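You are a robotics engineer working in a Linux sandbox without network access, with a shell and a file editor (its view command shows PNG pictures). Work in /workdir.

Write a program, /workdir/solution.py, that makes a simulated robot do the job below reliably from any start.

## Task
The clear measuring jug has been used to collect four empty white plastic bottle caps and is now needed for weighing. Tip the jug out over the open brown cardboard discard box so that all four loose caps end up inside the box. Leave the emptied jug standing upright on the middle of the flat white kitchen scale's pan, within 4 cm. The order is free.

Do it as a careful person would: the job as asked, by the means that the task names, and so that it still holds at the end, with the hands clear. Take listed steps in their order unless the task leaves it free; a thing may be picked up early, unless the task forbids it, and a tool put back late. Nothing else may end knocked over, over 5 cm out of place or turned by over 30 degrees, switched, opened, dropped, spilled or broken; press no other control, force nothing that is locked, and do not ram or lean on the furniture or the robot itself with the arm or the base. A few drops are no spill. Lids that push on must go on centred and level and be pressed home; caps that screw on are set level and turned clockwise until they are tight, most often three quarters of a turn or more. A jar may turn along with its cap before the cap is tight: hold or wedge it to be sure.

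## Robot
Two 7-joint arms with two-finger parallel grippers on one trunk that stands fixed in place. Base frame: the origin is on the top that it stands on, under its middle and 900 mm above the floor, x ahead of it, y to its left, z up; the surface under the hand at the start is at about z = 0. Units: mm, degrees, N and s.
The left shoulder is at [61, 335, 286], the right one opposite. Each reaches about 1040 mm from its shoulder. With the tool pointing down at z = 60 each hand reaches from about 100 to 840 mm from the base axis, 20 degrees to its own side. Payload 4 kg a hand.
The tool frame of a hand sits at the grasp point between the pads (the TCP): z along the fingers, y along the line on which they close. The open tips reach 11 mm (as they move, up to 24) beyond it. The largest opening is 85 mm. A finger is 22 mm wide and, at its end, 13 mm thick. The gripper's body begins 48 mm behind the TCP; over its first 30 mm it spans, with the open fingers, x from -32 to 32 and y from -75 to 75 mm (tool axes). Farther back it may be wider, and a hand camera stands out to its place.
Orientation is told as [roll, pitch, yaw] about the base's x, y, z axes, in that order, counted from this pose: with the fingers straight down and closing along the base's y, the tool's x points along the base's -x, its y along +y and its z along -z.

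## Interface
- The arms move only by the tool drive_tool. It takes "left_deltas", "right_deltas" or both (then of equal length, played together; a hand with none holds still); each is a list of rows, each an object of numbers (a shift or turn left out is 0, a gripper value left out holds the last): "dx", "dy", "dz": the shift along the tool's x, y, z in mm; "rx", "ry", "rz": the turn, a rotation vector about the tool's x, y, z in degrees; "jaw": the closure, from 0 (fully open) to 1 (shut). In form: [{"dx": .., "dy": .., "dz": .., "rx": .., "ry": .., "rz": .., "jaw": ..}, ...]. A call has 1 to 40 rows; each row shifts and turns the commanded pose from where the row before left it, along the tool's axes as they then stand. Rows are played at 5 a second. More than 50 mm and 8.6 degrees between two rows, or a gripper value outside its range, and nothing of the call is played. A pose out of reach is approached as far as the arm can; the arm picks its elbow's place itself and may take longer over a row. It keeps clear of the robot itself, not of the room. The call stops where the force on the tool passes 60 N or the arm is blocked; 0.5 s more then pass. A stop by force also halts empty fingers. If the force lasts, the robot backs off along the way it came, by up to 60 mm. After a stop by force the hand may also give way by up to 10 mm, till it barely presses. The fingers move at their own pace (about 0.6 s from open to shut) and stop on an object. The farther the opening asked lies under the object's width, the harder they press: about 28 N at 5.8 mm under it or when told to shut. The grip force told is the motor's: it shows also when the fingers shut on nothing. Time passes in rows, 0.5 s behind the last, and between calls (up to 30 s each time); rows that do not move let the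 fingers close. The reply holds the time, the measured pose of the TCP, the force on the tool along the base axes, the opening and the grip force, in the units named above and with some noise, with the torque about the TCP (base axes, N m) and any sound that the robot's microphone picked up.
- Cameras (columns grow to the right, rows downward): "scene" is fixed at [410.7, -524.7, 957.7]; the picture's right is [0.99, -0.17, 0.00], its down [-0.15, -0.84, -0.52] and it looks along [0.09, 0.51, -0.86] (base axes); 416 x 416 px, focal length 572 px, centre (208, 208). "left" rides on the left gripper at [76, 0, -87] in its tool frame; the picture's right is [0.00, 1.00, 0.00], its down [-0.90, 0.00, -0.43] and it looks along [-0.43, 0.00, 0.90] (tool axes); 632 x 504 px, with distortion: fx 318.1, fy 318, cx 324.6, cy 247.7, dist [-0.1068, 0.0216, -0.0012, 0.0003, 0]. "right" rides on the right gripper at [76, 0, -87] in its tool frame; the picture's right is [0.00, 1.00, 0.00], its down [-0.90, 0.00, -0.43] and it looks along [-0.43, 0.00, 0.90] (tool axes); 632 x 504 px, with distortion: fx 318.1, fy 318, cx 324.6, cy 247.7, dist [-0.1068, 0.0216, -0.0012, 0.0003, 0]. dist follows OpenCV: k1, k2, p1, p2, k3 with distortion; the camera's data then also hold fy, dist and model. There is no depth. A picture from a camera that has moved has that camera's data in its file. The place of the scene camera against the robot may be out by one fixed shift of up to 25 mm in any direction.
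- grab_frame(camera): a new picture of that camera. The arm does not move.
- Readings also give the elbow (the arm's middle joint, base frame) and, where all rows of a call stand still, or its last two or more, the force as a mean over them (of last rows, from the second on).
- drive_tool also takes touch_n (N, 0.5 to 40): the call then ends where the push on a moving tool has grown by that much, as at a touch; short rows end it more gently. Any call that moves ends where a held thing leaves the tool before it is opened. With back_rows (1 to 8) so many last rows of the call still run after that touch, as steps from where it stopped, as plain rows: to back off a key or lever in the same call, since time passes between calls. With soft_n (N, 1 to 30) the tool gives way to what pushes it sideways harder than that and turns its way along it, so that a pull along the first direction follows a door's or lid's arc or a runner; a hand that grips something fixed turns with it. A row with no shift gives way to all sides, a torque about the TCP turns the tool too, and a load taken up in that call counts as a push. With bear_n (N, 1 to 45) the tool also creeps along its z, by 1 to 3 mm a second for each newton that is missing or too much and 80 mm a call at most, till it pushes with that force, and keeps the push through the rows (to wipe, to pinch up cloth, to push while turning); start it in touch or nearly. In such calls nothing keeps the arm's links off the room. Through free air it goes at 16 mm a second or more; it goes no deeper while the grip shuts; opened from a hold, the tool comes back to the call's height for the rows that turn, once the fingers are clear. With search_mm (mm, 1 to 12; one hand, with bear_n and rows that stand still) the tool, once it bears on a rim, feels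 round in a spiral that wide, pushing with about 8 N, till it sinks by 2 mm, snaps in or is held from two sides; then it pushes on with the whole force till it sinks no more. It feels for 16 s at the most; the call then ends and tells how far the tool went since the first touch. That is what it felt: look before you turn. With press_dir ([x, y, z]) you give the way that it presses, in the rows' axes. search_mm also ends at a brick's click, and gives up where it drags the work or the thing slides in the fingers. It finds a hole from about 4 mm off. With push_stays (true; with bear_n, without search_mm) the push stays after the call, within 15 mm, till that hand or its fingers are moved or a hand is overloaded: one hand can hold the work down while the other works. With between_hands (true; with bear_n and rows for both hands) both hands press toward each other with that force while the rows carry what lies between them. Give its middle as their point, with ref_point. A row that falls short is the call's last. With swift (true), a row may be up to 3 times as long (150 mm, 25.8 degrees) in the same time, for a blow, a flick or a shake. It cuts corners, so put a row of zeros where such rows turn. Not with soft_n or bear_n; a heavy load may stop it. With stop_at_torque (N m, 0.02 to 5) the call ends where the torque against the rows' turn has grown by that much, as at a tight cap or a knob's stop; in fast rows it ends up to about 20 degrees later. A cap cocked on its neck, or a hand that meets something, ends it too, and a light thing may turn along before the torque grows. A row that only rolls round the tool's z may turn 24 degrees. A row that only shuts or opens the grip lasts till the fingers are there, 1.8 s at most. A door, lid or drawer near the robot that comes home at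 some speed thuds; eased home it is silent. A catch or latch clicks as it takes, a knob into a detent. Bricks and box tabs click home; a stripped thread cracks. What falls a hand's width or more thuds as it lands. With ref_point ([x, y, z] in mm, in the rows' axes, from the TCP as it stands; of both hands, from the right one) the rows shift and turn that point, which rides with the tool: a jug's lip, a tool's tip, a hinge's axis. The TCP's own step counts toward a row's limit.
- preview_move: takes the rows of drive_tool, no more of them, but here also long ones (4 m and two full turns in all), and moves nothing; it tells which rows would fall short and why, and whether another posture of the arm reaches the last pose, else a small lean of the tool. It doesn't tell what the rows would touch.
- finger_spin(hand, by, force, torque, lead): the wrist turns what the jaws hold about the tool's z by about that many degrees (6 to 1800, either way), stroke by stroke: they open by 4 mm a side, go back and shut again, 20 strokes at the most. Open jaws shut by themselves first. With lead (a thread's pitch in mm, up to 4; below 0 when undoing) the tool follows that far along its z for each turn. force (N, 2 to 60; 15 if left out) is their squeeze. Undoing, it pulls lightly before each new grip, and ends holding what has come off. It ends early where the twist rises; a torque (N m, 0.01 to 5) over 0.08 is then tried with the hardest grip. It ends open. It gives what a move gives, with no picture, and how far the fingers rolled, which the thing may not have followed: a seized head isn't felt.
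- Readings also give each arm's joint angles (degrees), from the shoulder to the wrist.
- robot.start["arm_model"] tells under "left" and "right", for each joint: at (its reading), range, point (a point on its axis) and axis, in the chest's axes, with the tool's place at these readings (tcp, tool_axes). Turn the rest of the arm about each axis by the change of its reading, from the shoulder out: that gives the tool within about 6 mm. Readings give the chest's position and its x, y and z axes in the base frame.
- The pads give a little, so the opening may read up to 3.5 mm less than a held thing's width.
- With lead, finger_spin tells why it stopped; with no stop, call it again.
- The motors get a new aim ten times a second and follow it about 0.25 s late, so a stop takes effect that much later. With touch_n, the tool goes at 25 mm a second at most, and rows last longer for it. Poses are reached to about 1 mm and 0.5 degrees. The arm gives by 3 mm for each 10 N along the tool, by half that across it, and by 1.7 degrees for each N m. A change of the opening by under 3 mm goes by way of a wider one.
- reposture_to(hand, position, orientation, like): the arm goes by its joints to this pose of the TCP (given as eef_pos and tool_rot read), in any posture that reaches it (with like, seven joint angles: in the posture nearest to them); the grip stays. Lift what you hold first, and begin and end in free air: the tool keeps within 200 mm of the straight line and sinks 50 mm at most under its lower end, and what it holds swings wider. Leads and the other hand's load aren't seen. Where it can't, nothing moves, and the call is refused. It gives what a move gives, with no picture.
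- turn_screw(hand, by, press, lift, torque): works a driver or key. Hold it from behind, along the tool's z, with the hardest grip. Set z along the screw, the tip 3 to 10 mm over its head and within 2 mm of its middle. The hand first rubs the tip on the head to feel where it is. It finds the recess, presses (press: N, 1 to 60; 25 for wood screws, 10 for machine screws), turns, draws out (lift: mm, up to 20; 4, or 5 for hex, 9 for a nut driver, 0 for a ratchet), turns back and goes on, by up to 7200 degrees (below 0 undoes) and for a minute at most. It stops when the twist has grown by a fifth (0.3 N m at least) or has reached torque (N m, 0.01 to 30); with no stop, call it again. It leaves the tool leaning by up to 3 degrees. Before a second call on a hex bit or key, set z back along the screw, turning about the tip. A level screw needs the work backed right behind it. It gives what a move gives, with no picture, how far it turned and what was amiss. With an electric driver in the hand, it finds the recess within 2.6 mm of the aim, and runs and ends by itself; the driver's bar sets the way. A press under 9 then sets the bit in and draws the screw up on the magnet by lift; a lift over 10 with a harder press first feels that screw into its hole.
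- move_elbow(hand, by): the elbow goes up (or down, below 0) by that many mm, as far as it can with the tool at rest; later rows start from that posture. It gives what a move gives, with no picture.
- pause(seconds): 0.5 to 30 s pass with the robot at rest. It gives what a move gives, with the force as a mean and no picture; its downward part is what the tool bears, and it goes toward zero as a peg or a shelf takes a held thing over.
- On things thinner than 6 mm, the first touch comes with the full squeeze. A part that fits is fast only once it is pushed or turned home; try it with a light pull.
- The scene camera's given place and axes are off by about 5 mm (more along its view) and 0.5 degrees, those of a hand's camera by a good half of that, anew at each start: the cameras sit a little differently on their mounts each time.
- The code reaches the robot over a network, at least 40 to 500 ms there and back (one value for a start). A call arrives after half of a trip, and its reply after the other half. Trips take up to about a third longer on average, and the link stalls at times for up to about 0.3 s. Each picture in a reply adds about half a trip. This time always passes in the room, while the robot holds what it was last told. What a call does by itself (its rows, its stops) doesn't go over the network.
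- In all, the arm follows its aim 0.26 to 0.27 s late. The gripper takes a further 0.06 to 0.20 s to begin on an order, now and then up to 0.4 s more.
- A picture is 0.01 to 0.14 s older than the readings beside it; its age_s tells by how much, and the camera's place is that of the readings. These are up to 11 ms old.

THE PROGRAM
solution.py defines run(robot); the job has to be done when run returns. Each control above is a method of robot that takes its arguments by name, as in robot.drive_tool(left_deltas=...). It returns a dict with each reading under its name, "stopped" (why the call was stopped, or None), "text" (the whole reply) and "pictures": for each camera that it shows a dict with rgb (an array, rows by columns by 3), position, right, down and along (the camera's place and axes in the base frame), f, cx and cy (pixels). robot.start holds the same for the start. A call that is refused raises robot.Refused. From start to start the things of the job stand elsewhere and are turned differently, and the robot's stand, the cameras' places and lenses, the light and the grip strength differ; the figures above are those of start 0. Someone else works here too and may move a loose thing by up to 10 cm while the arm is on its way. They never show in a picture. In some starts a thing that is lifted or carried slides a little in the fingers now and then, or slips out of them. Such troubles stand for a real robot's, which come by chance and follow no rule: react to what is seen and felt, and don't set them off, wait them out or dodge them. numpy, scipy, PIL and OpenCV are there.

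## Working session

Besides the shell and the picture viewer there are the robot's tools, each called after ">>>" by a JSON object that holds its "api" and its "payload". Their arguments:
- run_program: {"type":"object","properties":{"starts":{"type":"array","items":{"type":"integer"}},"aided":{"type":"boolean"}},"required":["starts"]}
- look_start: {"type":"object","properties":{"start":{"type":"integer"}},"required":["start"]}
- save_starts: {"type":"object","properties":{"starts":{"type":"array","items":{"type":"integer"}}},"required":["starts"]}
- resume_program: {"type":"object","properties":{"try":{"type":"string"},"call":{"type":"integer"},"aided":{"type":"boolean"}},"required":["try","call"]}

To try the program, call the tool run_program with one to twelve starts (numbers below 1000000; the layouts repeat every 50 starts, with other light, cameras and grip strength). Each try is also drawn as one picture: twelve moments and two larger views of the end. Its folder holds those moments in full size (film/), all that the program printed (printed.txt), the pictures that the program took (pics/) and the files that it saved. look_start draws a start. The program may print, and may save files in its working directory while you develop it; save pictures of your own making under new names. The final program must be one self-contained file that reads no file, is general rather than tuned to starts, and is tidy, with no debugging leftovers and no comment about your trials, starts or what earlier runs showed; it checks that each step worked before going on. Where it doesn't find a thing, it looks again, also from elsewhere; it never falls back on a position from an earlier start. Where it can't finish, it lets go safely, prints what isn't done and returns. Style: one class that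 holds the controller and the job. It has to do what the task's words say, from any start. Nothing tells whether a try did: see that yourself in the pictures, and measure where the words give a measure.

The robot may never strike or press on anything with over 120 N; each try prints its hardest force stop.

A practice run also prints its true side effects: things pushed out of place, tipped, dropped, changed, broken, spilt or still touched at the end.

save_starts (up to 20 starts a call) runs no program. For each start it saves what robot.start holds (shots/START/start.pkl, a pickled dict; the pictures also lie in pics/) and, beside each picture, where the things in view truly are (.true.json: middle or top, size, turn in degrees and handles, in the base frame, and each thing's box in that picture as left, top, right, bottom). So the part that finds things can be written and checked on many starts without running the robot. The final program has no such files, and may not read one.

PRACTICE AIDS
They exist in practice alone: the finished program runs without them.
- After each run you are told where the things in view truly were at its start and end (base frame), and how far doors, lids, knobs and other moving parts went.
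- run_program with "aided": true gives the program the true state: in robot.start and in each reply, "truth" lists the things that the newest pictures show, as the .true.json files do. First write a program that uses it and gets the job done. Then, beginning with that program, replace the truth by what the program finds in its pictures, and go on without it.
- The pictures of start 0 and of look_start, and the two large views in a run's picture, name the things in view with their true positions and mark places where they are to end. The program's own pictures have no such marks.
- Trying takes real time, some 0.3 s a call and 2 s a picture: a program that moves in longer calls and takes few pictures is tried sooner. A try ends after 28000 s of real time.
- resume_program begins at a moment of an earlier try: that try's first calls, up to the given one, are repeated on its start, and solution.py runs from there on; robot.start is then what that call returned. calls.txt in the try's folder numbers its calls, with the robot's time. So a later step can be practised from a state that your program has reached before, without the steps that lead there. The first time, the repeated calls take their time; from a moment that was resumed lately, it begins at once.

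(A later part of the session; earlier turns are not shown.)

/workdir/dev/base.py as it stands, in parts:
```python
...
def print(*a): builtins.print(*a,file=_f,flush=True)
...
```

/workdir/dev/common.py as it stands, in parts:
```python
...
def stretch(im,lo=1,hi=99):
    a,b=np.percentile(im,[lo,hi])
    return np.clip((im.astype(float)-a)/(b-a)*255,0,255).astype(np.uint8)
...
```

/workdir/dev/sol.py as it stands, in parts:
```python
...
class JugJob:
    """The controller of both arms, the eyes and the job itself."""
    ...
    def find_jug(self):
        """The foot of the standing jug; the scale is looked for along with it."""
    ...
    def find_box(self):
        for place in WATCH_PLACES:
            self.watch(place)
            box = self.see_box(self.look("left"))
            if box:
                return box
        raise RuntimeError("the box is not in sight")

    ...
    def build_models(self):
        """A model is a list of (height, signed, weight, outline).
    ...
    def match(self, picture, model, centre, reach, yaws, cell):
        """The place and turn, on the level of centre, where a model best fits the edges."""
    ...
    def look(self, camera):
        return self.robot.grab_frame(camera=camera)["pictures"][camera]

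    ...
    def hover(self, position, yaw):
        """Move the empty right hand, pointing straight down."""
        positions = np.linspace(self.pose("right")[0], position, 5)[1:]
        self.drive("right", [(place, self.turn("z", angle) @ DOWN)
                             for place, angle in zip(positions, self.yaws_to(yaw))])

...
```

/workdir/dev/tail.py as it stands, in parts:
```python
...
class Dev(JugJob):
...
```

>>> {"api": "run_program", "payload": {"starts": [40,41,42,43,44,45,46,47,48,49]}}

```text
start 40: the program ran to its end; ended at 91 s after 41 calls; force stops 0; side effects: none; picture: runs/025_start40/film.png
truly, at the start (base frame, mm): measuring jug middle [540.0, -63.0, 73.0], turned -158.0 degrees; delivery carton middle [478.0, 180.0, 75.0], turned -180.0 degrees; kitchen scale pan top [498.0, -255.0, 18.0], turned -90.0 degrees; bottle cap middle [564.0, -32.0, 12.0], turned -66.0 degrees; bottle cap middle [579.0, -68.0, 12.0], turned -69.0 degrees; bottle cap middle [528.0, -47.0, 12.0], turned -69.0 degrees; bottle cap middle [543.0, -83.0, 12.0], turned -67.0 degrees; bottle cap middle [495.0, 425.0, 196.0], turned -80.0 degrees; bottle cap middle [494.0, -403.0, 190.0], turned -93.0 degrees; bottle cap middle [574.0, 428.0, 196.0], turned -110.0 degrees; clear ticket flap middle [283.0, 45.0, -3.0], turned to -0.0 degrees (shut 0.0, open 105.0); bottle cap middle [490.0, 512.0, 196.0], turned -95.0 degrees; price ticket middle [320.0, 27.0, -25.0], turned -90.0 degrees; mint water bottle middle [495.0, 425.0, 101.0], turned -80.0 degrees
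truly, at the end (base frame, mm): measuring jug middle [508.0, -253.0, 91.0], turned 0.0 degrees; delivery carton middle [478.0, 180.0, 75.0], turned -180.0 degrees; kitchen scale pan top [498.0, -255.0, 18.0], turned -90.0 degrees; bottle cap middle [482.0, 115.0, 14.0], turned 113.0 degrees; bottle cap middle [466.0, 174.0, 14.0], turned 132.0 degrees; bottle cap middle [433.0, 115.0, 14.0], turned -8.0 degrees; bottle cap middle [577.0, 116.0, 14.0], turned -177.0 degrees; bottle cap middle [494.0, -403.0, 190.0], turned -93.0 degrees; bottle cap middle [565.0, -397.0, 190.0], turned -90.0 degrees; bottle cap middle [638.0, -406.0, 190.0], turned -88.0 degrees; kitchen scale middle [480.0, -255.0, 9.0], turned -90.0 degrees; green tea bottle middle [494.0, -403.0, 97.0], turned -93.0 degrees; green tea bottle middle [565.0, -397.0, 97.0], turned -90.0 degrees; kitchen scale tare button middle [394.0, -310.0, 19.0], slid to -0.0 (shut 0.0, open 2.0); green tea bottle middle [638.0, -406.0, 97.0], turned -88.0 degrees; green tea bottle middle [492.0, -502.0, 97.0], turned -92.0 degrees
truly, parts that move: clear ticket flap turns from 0 (shut) to 105 (open) degrees: -0 at the start, -0 to -0 on the way, -0 at the end; green power key slides from 0 (shut) to 4 (open) mm: -0 at the start, -0 to -0 on the way, -0 at the end; kitchen scale tare button slides from 0 (shut) to 2 (open) mm: -0 at the start, -0 to -0 on the way, -0 at the end
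Done: the four caps are in the box and the empty jug stands on the scale.

start 41: the program ran to its end; ended at 76 s after 41 calls; force stops 0; side effects: none; picture: runs/025_start41/film.png
truly, at the start (base frame, mm): measuring jug middle [435.0, -15.0, 73.0], turned 180.0 degrees; delivery carton middle [466.0, 235.0, 75.0], turned -168.0 degrees; kitchen scale pan top [448.0, -205.0, 18.0], turned -90.0 degrees; bottle cap middle [469.0, 5.0, 12.0], turned -89.0 degrees; bottle cap middle [469.0, -35.0, 12.0], turned -92.0 degrees; bottle cap middle [430.0, 4.0, 12.0], turned -92.0 degrees; bottle cap middle [430.0, -35.0, 12.0], turned -89.0 degrees; bottle cap middle [444.0, -353.0, 190.0], turned -93.0 degrees; bottle cap middle [515.0, -347.0, 190.0], turned -90.0 degrees; bottle cap middle [588.0, -356.0, 190.0], turned -88.0 degrees; bottle cap middle [442.0, -452.0, 190.0], turned -92.0 degrees; bottle cap middle [445.0, 475.0, 196.0], turned -80.0 degrees; green tea bottle middle [444.0, -353.0, 97.0], turned -93.0 degrees; bottle cap middle [515.0, -454.0, 190.0], turned -89.0 degrees; clear ticket flap middle [233.0, 95.0, -3.0], turned to -0.0 degrees (shut 0.0, open 105.0); bottle cap middle [524.0, 478.0, 196.0], turned -110.0 degrees
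truly, at the end (base frame, mm): measuring jug middle [461.0, -199.0, 91.0], turned 6.0 degrees; delivery carton middle [466.0, 235.0, 75.0], turned -168.0 degrees; kitchen scale pan top [448.0, -205.0, 18.0], turned -90.0 degrees; bottle cap middle [468.0, 222.0, 25.0], turned 61.0 degrees; bottle cap middle [501.0, 166.0, 25.0], turned 14.0 degrees; bottle cap middle [419.0, 242.0, 14.0], turned -114.0 degrees; bottle cap middle [441.0, 185.0, 14.0], turned -130.0 degrees; bottle cap middle [444.0, -353.0, 190.0], turned -93.0 degrees; bottle cap middle [515.0, -347.0, 190.0], turned -90.0 degrees; bottle cap middle [588.0, -356.0, 190.0], turned -88.0 degrees; kitchen scale middle [430.0, -205.0, 9.0], turned -90.0 degrees; green tea bottle middle [444.0, -353.0, 97.0], turned -93.0 degrees; green tea bottle middle [515.0, -347.0, 97.0], turned -90.0 degrees; kitchen scale tare button middle [344.0, -260.0, 19.0], slid to -0.0 (shut 0.0, open 2.0); green tea bottle middle [588.0, -356.0, 97.0], turned -88.0 degrees; green power key middle [345.0, 646.0, 320.0], slid to -0.0 (shut 0.0, open 4.0)
truly, parts that move: clear ticket flap turns from 0 (shut) to 105 (open) degrees: -0 at the start, -0 to -0 on the way, -0 at the end; green power key slides from 0 (shut) to 4 (open) mm: -0 at the start, -0 to -0 on the way, -0 at the end; kitchen scale tare button slides from 0 (shut) to 2 (open) mm: -0 at the start, -0 to -0 on the way, -0 at the end
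Done: the four caps are in the box and the empty jug stands on the scale.

start 42: the program ran to its end; ended at 76 s after 41 calls; force stops 0; side effects: none; picture: runs/025_start42/film.png
truly, at the start (base frame, mm): measuring jug middle [475.0, 1.0, 73.0], turned 1.0 degrees; delivery carton middle [535.0, 252.0, 75.0], turned 9.0 degrees; kitchen scale pan top [498.0, -205.0, 18.0], turned -90.0 degrees; bottle cap middle [441.0, -19.0, 12.0], turned 92.0 degrees; bottle cap middle [440.0, 20.0, 12.0], turned 89.0 degrees; bottle cap middle [480.0, -18.0, 12.0], turned 89.0 degrees; bottle cap middle [479.0, 21.0, 12.0], turned 92.0 degrees; bottle cap middle [494.0, -353.0, 190.0], turned -93.0 degrees; bottle cap middle [565.0, -347.0, 190.0], turned -90.0 degrees; bottle cap middle [495.0, 475.0, 196.0], turned -80.0 degrees; clear ticket flap middle [283.0, 95.0, -3.0], turned to -0.0 degrees (shut 0.0, open 105.0); kitchen scale tare button middle [394.0, -260.0, 19.0], slid to -0.0 (shut 0.0, open 2.0); kitchen scale middle [480.0, -205.0, 9.0], turned -90.0 degrees; green tea bottle middle [494.0, -353.0, 97.0], turned -93.0 degrees; bottle cap middle [638.0, -356.0, 190.0], turned -88.0 degrees; price ticket middle [320.0, 77.0, -25.0], turned -90.0 degrees
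truly, at the end (base frame, mm): measuring jug middle [485.0, -205.0, 91.0], turned -179.0 degrees; delivery carton middle [535.0, 252.0, 75.0], turned 9.0 degrees; kitchen scale pan top [498.0, -205.0, 18.0], turned -90.0 degrees; bottle cap middle [593.0, 228.0, 14.0], turned -108.0 degrees; bottle cap middle [502.0, 189.0, 25.0], turned 51.0 degrees; bottle cap middle [515.0, 272.0, 14.0], turned 155.0 degrees; bottle cap middle [554.0, 220.0, 14.0], turned -161.0 degrees; bottle cap middle [494.0, -353.0, 190.0], turned -93.0 degrees; bottle cap middle [565.0, -347.0, 190.0], turned -90.0 degrees; bottle cap middle [638.0, -356.0, 190.0], turned -88.0 degrees; kitchen scale middle [480.0, -205.0, 9.0], turned -90.0 degrees; green tea bottle middle [494.0, -353.0, 97.0], turned -93.0 degrees; green tea bottle middle [565.0, -347.0, 97.0], turned -90.0 degrees; kitchen scale tare button middle [394.0, -260.0, 19.0], slid to -0.0 (shut 0.0, open 2.0); green tea bottle middle [638.0, -356.0, 97.0], turned -88.0 degrees; green power key middle [395.0, 646.0, 320.0], slid to -0.0 (shut 0.0, open 4.0)
truly, parts that move: clear ticket flap turns from 0 (shut) to 105 (open) degrees: -0 at the start, -0 to -0 on the way, -0 at the end; kitchen scale tare button slides from 0 (shut) to 2 (open) mm: -0 at the start, -0 to -0 on the way, -0 at the end; green power key slides from 0 (shut) to 4 (open) mm: -0 at the start, -0 to -0 on the way, -0 at the end
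Done: the four caps are in the box and the empty jug stands on the scale.

start 43: the program ran to its end; ended at 75 s after 41 calls; force stops 0; side effects: none; picture: runs/025_start43/film.png
truly, at the start (base frame, mm): measuring jug middle [314.0, 29.0, 73.0], turned -163.0 degrees; delivery carton middle [480.0, 290.0, 75.0], turned 91.0 degrees; kitchen scale pan top [398.0, -155.0, 18.0], turned -90.0 degrees; bottle cap middle [341.0, 57.0, 12.0], turned -72.0 degrees; bottle cap middle [352.0, 20.0, 12.0], turned -75.0 degrees; bottle cap middle [303.0, 46.0, 12.0], turned -75.0 degrees; bottle cap middle [315.0, 9.0, 12.0], turned -72.0 degrees; bottle cap middle [395.0, 525.0, 196.0], turned -80.0 degrees; bottle cap middle [474.0, 528.0, 196.0], turned -110.0 degrees; bottle cap middle [554.0, 532.0, 196.0], turned -60.0 degrees; bottle cap middle [465.0, -297.0, 190.0], turned -90.0 degrees; bottle cap middle [394.0, -303.0, 190.0], turned -93.0 degrees; bottle cap middle [538.0, -306.0, 190.0], turned -88.0 degrees; bottle cap middle [390.0, 612.0, 196.0], turned -95.0 degrees; bottle cap middle [470.0, 615.0, 196.0], turned -75.0 degrees; bottle cap middle [550.0, 618.0, 196.0], turned -40.0 degrees
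truly, at the end (base frame, mm): measuring jug middle [413.0, -156.0, 91.0], turned -6.0 degrees; delivery carton middle [480.0, 290.0, 75.0], turned 91.0 degrees; kitchen scale pan top [398.0, -155.0, 18.0], turned -90.0 degrees; bottle cap middle [539.0, 195.0, 14.0], turned -152.0 degrees; bottle cap middle [537.0, 271.0, 14.0], turned -142.0 degrees; bottle cap middle [486.0, 247.0, 24.0], turned -79.0 degrees; bottle cap middle [468.0, 236.0, 14.0], turned -100.0 degrees; bottle cap middle [394.0, -303.0, 190.0], turned -93.0 degrees; bottle cap middle [465.0, -297.0, 190.0], turned -90.0 degrees; bottle cap middle [538.0, -306.0, 190.0], turned -88.0 degrees; kitchen scale middle [380.0, -155.0, 9.0], turned -90.0 degrees; green tea bottle middle [394.0, -303.0, 97.0], turned -93.0 degrees; green tea bottle middle [465.0, -297.0, 97.0], turned -90.0 degrees; bottle cap middle [392.0, -402.0, 190.0], turned -92.0 degrees; kitchen scale tare button middle [294.0, -210.0, 19.0], slid to -0.0 (shut 0.0, open 2.0); green tea bottle middle [538.0, -306.0, 97.0], turned -88.0 degrees
truly, parts that move: clear ticket flap turns from 0 (shut) to 105 (open) degrees: -0 at the start, -0 to -0 on the way, -0 at the end; kitchen scale tare button slides from 0 (shut) to 2 (open) mm: -0 at the start, -0 to -0 on the way, -0 at the end
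Done: the four caps are in the box and the empty jug stands on the scale.

start 44: the program ran to its end; ended at 127 s after 62 calls; force stops 0; side effects: none; picture: runs/025_start44/film.png
truly, at the start (base frame, mm): measuring jug middle [558.0, 29.0, 73.0], turned -89.0 degrees; delivery carton middle [504.0, 238.0, 75.0], turned 1.0 degrees; kitchen scale pan top [448.0, -205.0, 18.0], turned -90.0 degrees; bottle cap middle [538.0, 63.0, 12.0], turned 2.0 degrees; bottle cap middle [577.0, 64.0, 12.0], turned -1.0 degrees; bottle cap middle [539.0, 24.0, 12.0], turned -1.0 degrees; bottle cap middle [578.0, 25.0, 12.0], turned 2.0 degrees; bottle cap middle [444.0, -353.0, 190.0], turned -93.0 degrees; bottle cap middle [515.0, -347.0, 190.0], turned -90.0 degrees; bottle cap middle [445.0, 475.0, 196.0], turned -80.0 degrees; bottle cap middle [588.0, -356.0, 190.0], turned -88.0 degrees; bottle cap middle [442.0, -452.0, 190.0], turned -92.0 degrees; green tea bottle middle [444.0, -353.0, 97.0], turned -93.0 degrees; bottle cap middle [524.0, 478.0, 196.0], turned -110.0 degrees; bottle cap middle [515.0, -454.0, 190.0], turned -89.0 degrees; kitchen scale tare button middle [344.0, -260.0, 19.0], slid to -0.0 (shut 0.0, open 2.0)
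truly, at the end (base frame, mm): measuring jug middle [434.0, -201.0, 91.0], turned 151.0 degrees; delivery carton middle [504.0, 238.0, 75.0], turned 1.0 degrees; kitchen scale pan top [448.0, -205.0, 18.0], turned -90.0 degrees; bottle cap middle [511.0, 235.0, 14.0], turned -32.0 degrees; bottle cap middle [486.0, 193.0, 34.0], turned -17.0 degrees; bottle cap middle [486.0, 193.0, 14.0], turned 155.0 degrees; bottle cap middle [511.0, 234.0, 33.0], turned -167.0 degrees; bottle cap middle [444.0, -353.0, 190.0], turned -93.0 degrees; bottle cap middle [515.0, -347.0, 190.0], turned -90.0 degrees; bottle cap middle [588.0, -356.0, 190.0], turned -88.0 degrees; green tea bottle middle [444.0, -353.0, 97.0], turned -93.0 degrees; kitchen scale middle [430.0, -205.0, 9.0], turned -90.0 degrees; green tea bottle middle [515.0, -347.0, 97.0], turned -90.0 degrees; bottle cap middle [442.0, -452.0, 190.0], turned -92.0 degrees; kitchen scale tare button middle [344.0, -260.0, 19.0], slid to -0.0 (shut 0.0, open 2.0); green tea bottle middle [588.0, -356.0, 97.0], turned -88.0 degrees
truly, parts that move: kitchen scale tare button slides from 0 (shut) to 2 (open) mm: -0 at the start, -0 to -0 on the way, -0 at the end; green power key slides from 0 (shut) to 4 (open) mm: -0 at the start, -0 to -0 on the way, -0 at the end; clear ticket flap turns from 0 (shut) to 105 (open) degrees: -0 at the start, -0 to -0 on the way, -0 at the end
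Setback: only 2 caps show in the box
The jug is empty and stands on the scale. Of the caps tipped into the box, only 2 can be told apart.

start 45: the program ran to its end; ended at 85 s after 41 calls; force stops 0; side effects: none; picture: runs/025_start45/film.png
truly, at the start (base frame, mm): measuring jug middle [490.0, 47.0, 73.0], turned -1.0 degrees; delivery carton middle [380.0, 276.0, 75.0], turned -9.0 degrees; kitchen scale pan top [398.0, -155.0, 18.0], turned -90.0 degrees; bottle cap middle [456.0, 27.0, 12.0], turned 91.0 degrees; bottle cap middle [456.0, 67.0, 12.0], turned 88.0 degrees; bottle cap middle [495.0, 27.0, 12.0], turned 88.0 degrees; bottle cap middle [495.0, 66.0, 12.0], turned 90.0 degrees; bottle cap middle [394.0, -303.0, 190.0], turned -93.0 degrees; bottle cap middle [465.0, -297.0, 190.0], turned -90.0 degrees; bottle cap middle [538.0, -306.0, 190.0], turned -88.0 degrees; bottle cap middle [395.0, 525.0, 196.0], turned -80.0 degrees; bottle cap middle [392.0, -402.0, 190.0], turned -92.0 degrees; bottle cap middle [474.0, 528.0, 196.0], turned -110.0 degrees; bottle cap middle [465.0, -404.0, 190.0], turned -89.0 degrees; clear ticket flap middle [183.0, 145.0, -3.0], turned to -0.0 degrees (shut 0.0, open 105.0); green tea bottle middle [394.0, -303.0, 97.0], turned -93.0 degrees
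truly, at the end (base frame, mm): measuring jug middle [384.0, -158.0, 91.0], turned 178.0 degrees; delivery carton middle [380.0, 276.0, 75.0], turned -9.0 degrees; kitchen scale pan top [398.0, -155.0, 18.0], turned -90.0 degrees; bottle cap middle [426.0, 234.0, 14.0], turned 92.0 degrees; bottle cap middle [389.0, 215.0, 14.0], turned 158.0 degrees; bottle cap middle [343.0, 298.0, 14.0], turned -10.0 degrees; bottle cap middle [400.0, 236.0, 31.0], turned -17.0 degrees; bottle cap middle [394.0, -303.0, 190.0], turned -93.0 degrees; bottle cap middle [465.0, -297.0, 190.0], turned -90.0 degrees; bottle cap middle [538.0, -306.0, 190.0], turned -88.0 degrees; green tea bottle middle [394.0, -303.0, 97.0], turned -93.0 degrees; kitchen scale middle [380.0, -155.0, 9.0], turned -90.0 degrees; green tea bottle middle [465.0, -297.0, 97.0], turned -90.0 degrees; bottle cap middle [392.0, -402.0, 190.0], turned -92.0 degrees; kitchen scale tare button middle [294.0, -210.0, 19.0], slid to -0.0 (shut 0.0, open 2.0); green tea bottle middle [538.0, -306.0, 97.0], turned -88.0 degrees
truly, parts that move: clear ticket flap turns from 0 (shut) to 105 (open) degrees: -0 at the start, -0 to -0 on the way, -0 at the end; kitchen scale tare button slides from 0 (shut) to 2 (open) mm: -0 at the start, -0 to -0 on the way, -0 at the end
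Done: the four caps are in the box and the empty jug stands on the scale.

start 46: the program ran to its end; ended at 83 s after 41 calls; force stops 0; side effects: none; picture: runs/025_start46/film.png
truly, at the start (base frame, mm): measuring jug middle [601.0, -65.0, 73.0], turned 14.0 degrees; delivery carton middle [526.0, 173.0, 75.0], turned -177.0 degrees; kitchen scale pan top [498.0, -255.0, 18.0], turned -90.0 degrees; bottle cap middle [573.0, -92.0, 12.0], turned 105.0 degrees; bottle cap middle [563.0, -54.0, 12.0], turned 102.0 degrees; bottle cap middle [611.0, -82.0, 12.0], turned 102.0 degrees; bottle cap middle [601.0, -44.0, 12.0], turned 105.0 degrees; bottle cap middle [494.0, -403.0, 190.0], turned -93.0 degrees; bottle cap middle [565.0, -397.0, 190.0], turned -90.0 degrees; kitchen scale tare button middle [394.0, -310.0, 19.0], slid to -0.0 (shut 0.0, open 2.0); bottle cap middle [495.0, 425.0, 196.0], turned -80.0 degrees; kitchen scale middle [480.0, -255.0, 9.0], turned -90.0 degrees; clear ticket flap middle [283.0, 45.0, -3.0], turned to -0.0 degrees (shut 0.0, open 105.0); green tea bottle middle [494.0, -403.0, 97.0], turned -93.0 degrees; price ticket middle [320.0, -238.0, -25.0], turned -90.0 degrees; bottle cap middle [492.0, -502.0, 190.0], turned -92.0 degrees
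truly, at the end (base frame, mm): measuring jug middle [484.0, -254.0, 91.0], turned 175.0 degrees; delivery carton middle [526.0, 173.0, 75.0], turned -177.0 degrees; kitchen scale pan top [498.0, -255.0, 18.0], turned -90.0 degrees; bottle cap middle [551.0, 118.0, 14.0], turned 143.0 degrees; bottle cap middle [422.0, 141.0, 25.0], turned -70.0 degrees; bottle cap middle [506.0, 229.0, 25.0], turned -96.0 degrees; bottle cap middle [495.0, 128.0, 14.0], turned 88.0 degrees; bottle cap middle [494.0, -403.0, 190.0], turned -93.0 degrees; bottle cap middle [565.0, -397.0, 190.0], turned -90.0 degrees; bottle cap middle [638.0, -406.0, 190.0], turned -88.0 degrees; kitchen scale middle [480.0, -255.0, 9.0], turned -90.0 degrees; green tea bottle middle [494.0, -403.0, 97.0], turned -93.0 degrees; green tea bottle middle [565.0, -397.0, 97.0], turned -90.0 degrees; kitchen scale tare button middle [394.0, -310.0, 19.0], slid to -0.0 (shut 0.0, open 2.0); green tea bottle middle [638.0, -406.0, 97.0], turned -88.0 degrees; green power key middle [395.0, 596.0, 320.0], slid to -0.0 (shut 0.0, open 4.0)
truly, parts that move: kitchen scale tare button slides from 0 (shut) to 2 (open) mm: -0 at the start, -0 to -0 on the way, -0 at the end; clear ticket flap turns from 0 (shut) to 105 (open) degrees: -0 at the start, -0 to -0 on the way, -0 at the end; green power key slides from 0 (shut) to 4 (open) mm: -0 at the start, -0 to -0 on the way, -0 at the end
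Done: the four caps are in the box and the empty jug stands on the scale.

start 47: the program ran to its end; ended at 88 s after 41 calls; force stops 0; side effects: none; picture: runs/025_start47/film.png
truly, at the start (base frame, mm): measuring jug middle [373.0, 24.0, 73.0], turned -1.0 degrees; delivery carton middle [368.0, 306.0, 75.0], turned 2.0 degrees; kitchen scale pan top [398.0, -155.0, 18.0], turned -90.0 degrees; bottle cap middle [339.0, 5.0, 12.0], turned 91.0 degrees; bottle cap middle [339.0, 44.0, 12.0], turned 88.0 degrees; bottle cap middle [378.0, 4.0, 12.0], turned 88.0 degrees; bottle cap middle [378.0, 43.0, 12.0], turned 90.0 degrees; bottle cap middle [394.0, -303.0, 190.0], turned -93.0 degrees; bottle cap middle [465.0, -297.0, 190.0], turned -90.0 degrees; bottle cap middle [538.0, -306.0, 190.0], turned -88.0 degrees; bottle cap middle [392.0, -402.0, 190.0], turned -92.0 degrees; green tea bottle middle [394.0, -303.0, 97.0], turned -93.0 degrees; bottle cap middle [465.0, -404.0, 190.0], turned -89.0 degrees; green tea bottle middle [465.0, -297.0, 97.0], turned -90.0 degrees; kitchen scale middle [380.0, -155.0, 9.0], turned -90.0 degrees; kitchen scale tare button middle [294.0, -210.0, 19.0], slid to -0.0 (shut 0.0, open 2.0)
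truly, at the end (base frame, mm): measuring jug middle [385.0, -152.0, 91.0], turned 177.0 degrees; delivery carton middle [368.0, 306.0, 75.0], turned 2.0 degrees; kitchen scale pan top [398.0, -155.0, 18.0], turned -90.0 degrees; bottle cap middle [456.0, 268.0, 14.0], turned -141.0 degrees; bottle cap middle [328.0, 246.0, 14.0], turned 179.0 degrees; bottle cap middle [406.0, 301.0, 14.0], turned -39.0 degrees; bottle cap middle [359.0, 348.0, 14.0], turned -17.0 degrees; bottle cap middle [394.0, -303.0, 190.0], turned -93.0 degrees; bottle cap middle [465.0, -297.0, 190.0], turned -90.0 degrees; bottle cap middle [538.0, -306.0, 190.0], turned -88.0 degrees; kitchen scale middle [380.0, -155.0, 9.0], turned -90.0 degrees; green tea bottle middle [394.0, -303.0, 97.0], turned -93.0 degrees; green tea bottle middle [465.0, -297.0, 97.0], turned -90.0 degrees; kitchen scale tare button middle [294.0, -210.0, 19.0], slid to -0.0 (shut 0.0, open 2.0); green tea bottle middle [538.0, -306.0, 97.0], turned -88.0 degrees; green tea bottle middle [392.0, -402.0, 97.0], turned -92.0 degrees
truly, parts that move: kitchen scale tare button slides from 0 (shut) to 2 (open) mm: -0 at the start, -0 to -0 on the way, -0 at the end; green power key slides from 0 (shut) to 4 (open) mm: -0 at the start, -0 to -0 on the way, -0 at the end; clear ticket flap turns from 0 (shut) to 105 (open) degrees: -0 at the start, -0 to -0 on the way, -0 at the end
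Done: the four caps are in the box and the empty jug stands on the scale.

start 48: the program ran to its end; ended at 76 s after 41 calls; force stops 0; side effects: none; picture: runs/025_start48/film.png
truly, at the start (base frame, mm): measuring jug middle [435.0, -15.0, 73.0], turned 180.0 degrees; delivery carton middle [436.0, 229.0, 75.0], turned -157.0 degrees; kitchen scale pan top [448.0, -205.0, 18.0], turned -90.0 degrees; bottle cap middle [469.0, 5.0, 12.0], turned -89.0 degrees; bottle cap middle [469.0, -35.0, 12.0], turned -92.0 degrees; bottle cap middle [430.0, 4.0, 12.0], turned -92.0 degrees; bottle cap middle [430.0, -35.0, 12.0], turned -89.0 degrees; bottle cap middle [444.0, -353.0, 190.0], turned -93.0 degrees; bottle cap middle [515.0, -347.0, 190.0], turned -90.0 degrees; bottle cap middle [588.0, -356.0, 190.0], turned -88.0 degrees; bottle cap middle [442.0, -452.0, 190.0], turned -92.0 degrees; bottle cap middle [445.0, 475.0, 196.0], turned -80.0 degrees; bottle cap middle [515.0, -454.0, 190.0], turned -89.0 degrees; green tea bottle middle [444.0, -353.0, 97.0], turned -93.0 degrees
truly, at the end (base frame, mm): measuring jug middle [461.0, -202.0, 91.0], turned 3.0 degrees; delivery carton middle [436.0, 229.0, 75.0], turned -157.0 degrees; kitchen scale pan top [448.0, -205.0, 18.0], turned -90.0 degrees; bottle cap middle [432.0, 283.0, 14.0], turned 68.0 degrees; bottle cap middle [454.0, 167.0, 26.0], turned 122.0 degrees; bottle cap middle [430.0, 197.0, 14.0], turned 128.0 degrees; bottle cap middle [389.0, 167.0, 14.0], turned -136.0 degrees; bottle cap middle [444.0, -353.0, 190.0], turned -93.0 degrees; bottle cap middle [515.0, -347.0, 190.0], turned -90.0 degrees; bottle cap middle [588.0, -356.0, 190.0], turned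 -88.0 degrees; kitchen scale middle [430.0, -205.0, 9.0], turned -90.0 degrees; green tea bottle middle [444.0, -353.0, 97.0], turned -93.0 degrees; green tea bottle middle [515.0, -347.0, 97.0], turned -90.0 degrees; bottle cap middle [442.0, -452.0, 190.0], turned -92.0 degrees; kitchen scale tare button middle [344.0, -260.0, 19.0], slid to -0.0 (shut 0.0, open 2.0); green tea bottle middle [588.0, -356.0, 97.0], turned -88.0 degrees
truly, parts that move: green power key slides from 0 (shut) to 4 (open) mm: -0 at the start, -0 to -0 on the way, -0 at the end; kitchen scale tare button slides from 0 (shut) to 2 (open) mm: -0 at the start, -0 to -0 on the way, -0 at the end; clear ticket flap turns from 0 (shut) to 105 (open) degrees: -0 at the start, -0 to -0 on the way, -0 at the end
Done: the four caps are in the box and the empty jug stands on the scale.

start 49: the program ran to its end; ended at 75 s after 41 calls; force stops 0; side effects: none; picture: runs/025_start49/film.png
truly, at the start (base frame, mm): measuring jug middle [377.0, -5.0, 73.0], turned 19.0 degrees; delivery carton middle [402.0, 295.0, 75.0], turned 180.0 degrees; kitchen scale pan top [448.0, -205.0, 18.0], turned -90.0 degrees; bottle cap middle [351.0, -35.0, 12.0], turned 110.0 degrees; bottle cap middle [338.0, 2.0, 12.0], turned 107.0 degrees; bottle cap middle [388.0, -22.0, 12.0], turned 107.0 degrees; bottle cap middle [375.0, 15.0, 12.0], turned 110.0 degrees; bottle cap middle [444.0, -353.0, 190.0], turned -93.0 degrees; bottle cap middle [515.0, -347.0, 190.0], turned -90.0 degrees; bottle cap middle [445.0, 475.0, 196.0], turned -80.0 degrees; bottle cap middle [588.0, -356.0, 190.0], turned -88.0 degrees; kitchen scale middle [430.0, -205.0, 9.0], turned -90.0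 degrees; kitchen scale tare button middle [344.0, -260.0, 19.0], slid to -0.0 (shut 0.0, open 2.0); green tea bottle middle [444.0, -353.0, 97.0], turned -93.0 degrees; bottle cap middle [442.0, -452.0, 190.0], turned -92.0 degrees; bottle cap middle [524.0, 478.0, 196.0], turned -110.0 degrees
truly, at the end (base frame, mm): measuring jug middle [433.0, -204.0, 91.0], turned 178.0 degrees; delivery carton middle [402.0, 295.0, 75.0], turned 180.0 degrees; kitchen scale pan top [448.0, -205.0, 18.0], turned -90.0 degrees; bottle cap middle [351.0, 222.0, 25.0], turned 7.0 degrees; bottle cap middle [307.0, 239.0, 14.0], turned -101.0 degrees; bottle cap middle [376.0, 286.0, 14.0], turned -92.0 degrees; bottle cap middle [396.0, 232.0, 14.0], turned -146.0 degrees; bottle cap middle [444.0, -353.0, 190.0], turned -93.0 degrees; bottle cap middle [515.0, -347.0, 190.0], turned -90.0 degrees; bottle cap middle [588.0, -356.0, 190.0], turned -88.0 degrees; kitchen scale middle [430.0, -205.0, 9.0], turned -90.0 degrees; green tea bottle middle [444.0, -353.0, 97.0], turned -93.0 degrees; green tea bottle middle [515.0, -347.0, 97.0], turned -90.0 degrees; bottle cap middle [442.0, -452.0, 190.0], turned -92.0 degrees; kitchen scale tare button middle [344.0, -260.0, 19.0], slid to -0.0 (shut 0.0, open 2.0); green tea bottle middle [588.0, -356.0, 97.0], turned -88.0 degrees
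truly, parts that move: kitchen scale tare button slides from 0 (shut) to 2 (open) mm: -0 at the start, -0 to -0 on the way, -0 at the end; green power key slides from 0 (shut) to 4 (open) mm: -0 at the start, -0 to -0 on the way, -0 at the end; clear ticket flap turns from 0 (shut) to 105 (open) degrees: -0 at the start, -0 to -0 on the way, -0 at the end
Done: the four caps are in the box and the empty jug stands on the scale.
```

```bash
cd /workdir; python - <<'E'
import numpy as np
D={40:((508,-253,0),(498,-255),(478,180,-180),[(482,115),(466,174),(433,115),(577,116)]),
41:((461,-199,6),(448,-205),(466,235,-168),[(468,222),(501,166),(419,242),(441,185)]),
42:((485,-205,-179),(498,-205),(535,252,9),[(593,228),(502,189),(515,272),(554,220)]),
43:((413,-156,-6),(398,-155),(480,290,91),[(539,195),(537,271),(486,247),(468,236)]),
44:((434,-201,151),(448,-205),(504,238,1),[(511,235),(486,193),(486,193),(511,234)]),
45:((384,-158,178),(398,-155),(380,276,-9),[(426,234),(389,215),(343,298),(400,236)]),
46:((484,-254,175),(498,-255),(526,173,-177),[(551,118),(422,141),(506,229),(495,128)]),
47:((385,-152,177),(398,-155),(368,306,2),[(456,268),(328,246),(406,301),(359,348)]),
48:((461,-202,3),(448,-205),(436,229,-157),[(432,283),(454,167),(430,197),(389,167)]),
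49:((433,-204,178),(448,-205),(402,295,180),[(351,222),(307,239),(376,286),(396,232)])}
for s,(j,p,b,cs) in D.items():
    c=complex(*j[:2]); ax=c-14.5*np.exp(1j*np.radians(j[2])); pan=complex(*p)
    L=[(complex(*x)-complex(*b[:2]))*np.exp(-1j*np.radians(b[2])) for x in cs]
    print(s,'jug middle off %.0f, axis off %.0f'%(abs(c-pan),abs(ax-pan)),'caps max |u| %.0f (<130) |v| %.0f (<90)'%(max(abs(l.real) for l in L),max(abs(l.imag) for l in L)))
E
ls runs/025_start44/pics | head -30; md5sum solution.py dev/sol.py runs/025_start44/solution.py
```

```text
40 jug middle off 10, axis off 5 caps max |u| 99 (<130) |v| 65 (<90)
41 jug middle off 14, axis off 5 caps max |u| 45 (<130) |v| 75 (<90)
42 jug middle off 13, axis off 2 caps max |u| 54 (<130) |v| 57 (<90)
43 jug middle off 15, axis off 1 caps max |u| 96 (<130) |v| 57 (<90)
44 jug middle off 15, axis off 3 caps max |u| 19 (<130) |v| 45 (<90)
45 jug middle off 14, axis off 4 caps max |u| 52 (<130) |v| 59 (<90)
46 jug middle off 14, axis off 1 caps max |u| 106 (<130) |v| 57 (<90)
47 jug middle off 13, axis off 3 caps max |u| 87 (<130) |v| 59 (<90)
48 jug middle off 13, axis off 3 caps max |u| 67 (<130) |v| 64 (<90)
49 jug middle off 15, axis off 1 caps max |u| 95 (<130) |v| 73 (<90)
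000_left.json
000_left.png
000_right.json
000_right.png
000_scene.json
000_scene.png
003_left.json
003_left.png
005_right.json
005_right.png
008_right.json
008_right.png
012_right.json
012_right.png
014_right.json
014_right.png
023_left.json
023_left.png
024_left.json
024_left.png
027_left.json
027_left.png
038_left.json
038_left.png
041_left.json
041_left.png
048_left.json
048_left.png
049_left.json
049_left.png
f6a7e95398294dfd75bb98e4e461047d  solution.py
f6a7e95398294dfd75bb98e4e461047d  dev/sol.py
f6a7e95398294dfd75bb98e4e461047d  runs/025_start44/solution.py
```

View /workdir/runs/025_start44/film.png

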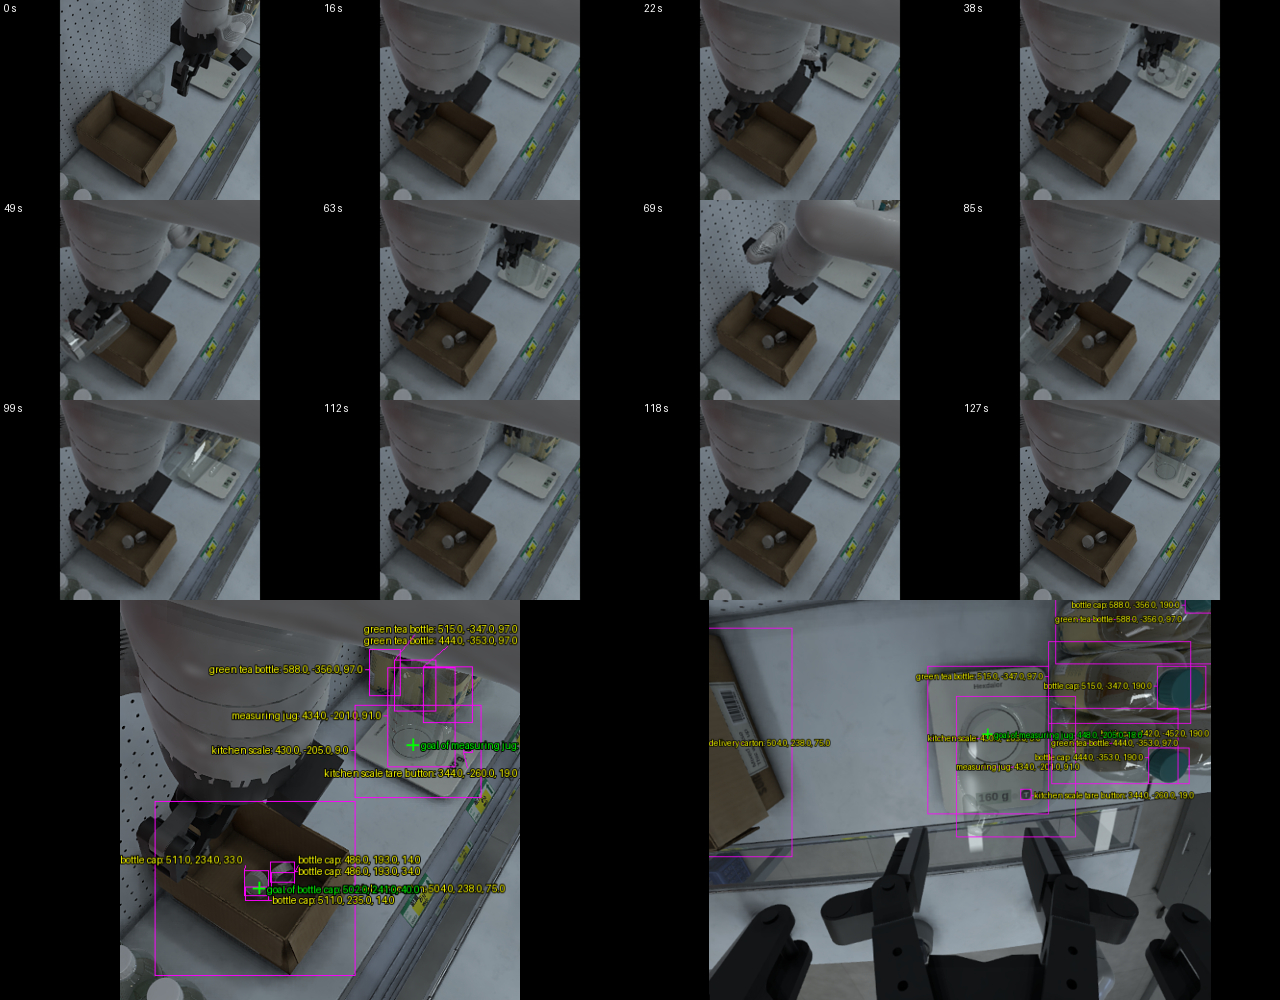

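```bash
cd /workdir/dev; python - <<'E'
import json,cv2,numpy as np,sol
from PIL import Image
j=sol.JugJob.__new__(sol.JugJob); j.build_models()
def load(n):
    b=f'../runs/025_start44/pics/{n}'
    p=json.load(open(b+'.json')); p['rgb']=np.array(Image.open(b+'.png').convert('RGB'))
    return p
p=load('008_right'); print({k:v for k,v in p.items() if k!='rgb'})
for k in ('position','right','down','along'): p[k]=np.array(p[k])
m=j.match(p,j.jug_model,np.array([558,43,0.]),(60,60),range(0,90,10),1.5); print(m)
print([(y,round(j.match(p,j.rim_model,m.place,(6,6),[y],1.0).score,2)) for y in range(0,360,5)])
from common import stretch
ims=[stretch(load(n)['rgb'],0.5,99.8) for n in ('008_right','012_right','014_right')]
cv2.imwrite('z.png',np.hstack(ims)[:,:,::-1])
E
```

```text
{'position': [482.0, 48.1, 430.3], 'right': [0.0009, 1.0, 0.0001], 'down': [0.9022, -0.0008, 0.4314], 'along': [0.4314, -0.0003, -0.9022], 'f': 318.1, 'cx': 324.6, 'cy': 247.7, 'fy': 318.0, 'dist': [-0.1068, 0.0216, -0.0012, 0.0003, 0], 'model': 'radial', 'age_s': 0.11}
Match(score=1.0629478693008423, place=array([561.,  49.,   0.]), yaw=0.0)
[(0, 0.22), (5, 0.22), (10, 0.22), (15, 0.24), (20, 0.25), (25, 0.18), (30, 0.21), (35, 0.12), (40, 0.09), (45, 0.08), (50, 0.27), (55, 0.42), (60, 0.36), (65, 0.3), (70, 0.24), (75, 0.17), (80, 0.25), (85, 0.13), (90, 0.17), (95, 0.22), (100, 0.21), (105, 0.21), (110, 0.23), (115, 0.23), (120, 0.23), (125, 0.21), (130, 0.21), (135, 0.17), (140, 0.15), (145, 0.11), (150, 0.09), (155, 0.15), (160, 0.2), (165, 0.22), (170, 0.23), (175, 0.23), (180, 0.2), (185, 0.19), (190, 0.22), (195, 0.27), (200, 0.29), (205, 0.29), (210, 0.19), (215, 0.19), (220, 0.21), (225, 0.19), (230, 0.25), (235, 0.25), (240, 0.21), (245, 0.19), (250, 0.21), (255, 0.22), (260, 0.35), (265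, 0.31), (270, 0.44), (275, 0.3), (280, 0.11), (285, 0.17), (290, 0.44), (295, 0.49), (300, 0.45), (305, 0.29), (310, 0.19), (315, 0.16), (320, 0.15), (325, 0.14), (330, 0.13), (335, 0.23), (340, 0.24), (345, 0.23), (350, 0.21), (355, 0.22)]
```

View /workdir/dev/z.png

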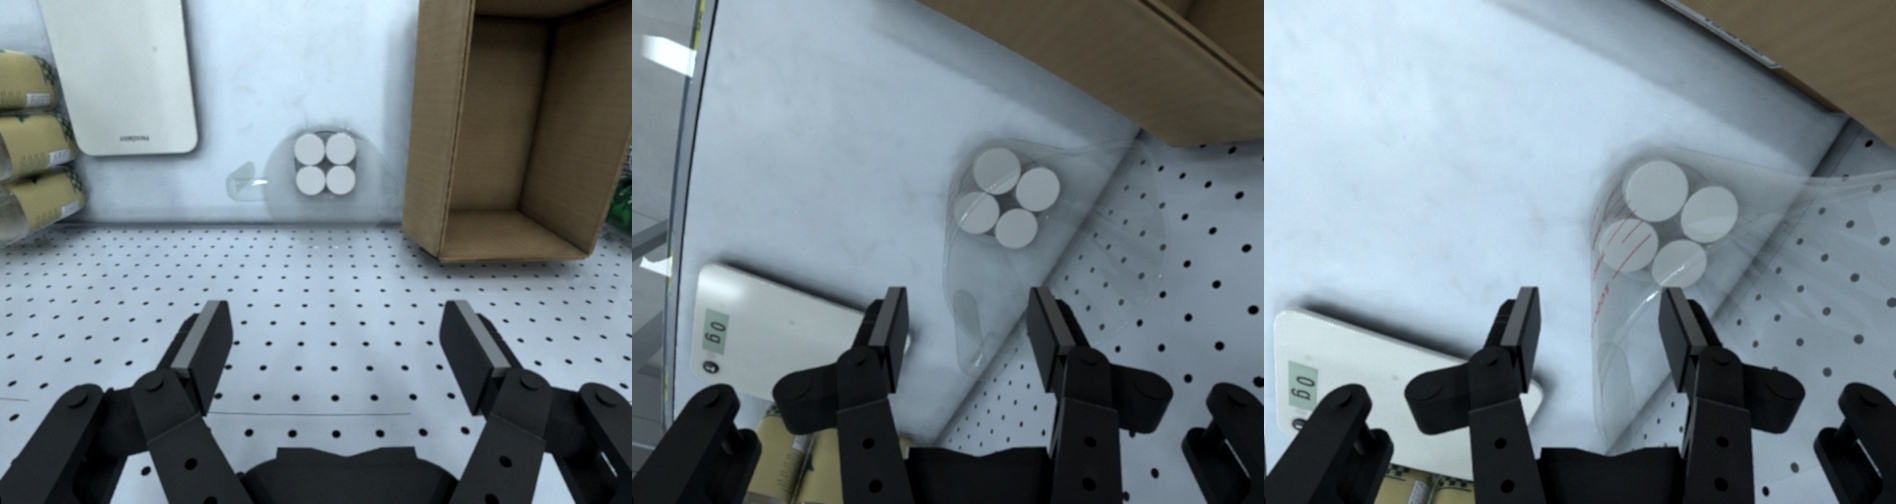

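```bash
cd /workdir/dev; cp sol.py sol_v3.py
grep -n "h0\|h{" e3.py | head; cat > xs4.py <<'E'

def run(robot):
    j = Dev(robot)
    j.box = j.find_box(); jug = j.find_jug(); out = []
    for shift, yaw in (([0, 0, 340], 0), ([60, 0, 340], 0), ([0, -60, 340], -45), ([-25, -76, 400], -90), ([0, -76, 340], -90)):
        j.hover(jug + shift, yaw); p = j.look('right'); out.append((p, j.log[-1][3]))
    pickle.dump((jug, out), open('hv.pkl', 'wb'))
E
cat sol.py tail.py xs4.py > ../solution.py
```

```text
(no output)
```

```bash
cd /workdir/dev; cat > xs4.py <<'E'

def run(robot):
    j = Dev(robot)
    j.box = j.find_box(); jug = j.find_jug(); out = []
    for shift, yaw in (([-70, 0, 320], 0), ([0, 0, 340], 0), ([-15, -54, 340], -45), ([-25, -76, 400], -90), ([-25, -76, 330], -90)):
        j.hover(jug + shift, yaw); p = j.look('right'); out.append((p, j.log[-1][3]))
    pickle.dump((jug, out), open('hv.pkl', 'wb'))
E
cat sol.py tail.py xs4.py > ../solution.py; grep -n "'h'\|h%d\|f'h\|f\"h" -B3 -A3 e3.py | head -30
```

```text
31-        b.move('right',[420,-30,430],DOWN,tag='survey'); look('right',pre+'survey')
32-        ax=axis()
33-        for k,o in enumerate(([0,70,290],[-70,0,290],[0,-70,290],[0,0,340])):
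34:            b.move('right',ax+o,DOWN,tag='h'); look('right',pre+'h%d'%k)
35-    look('right','first')
36-    tour('')
37-    for k in range(4):
```

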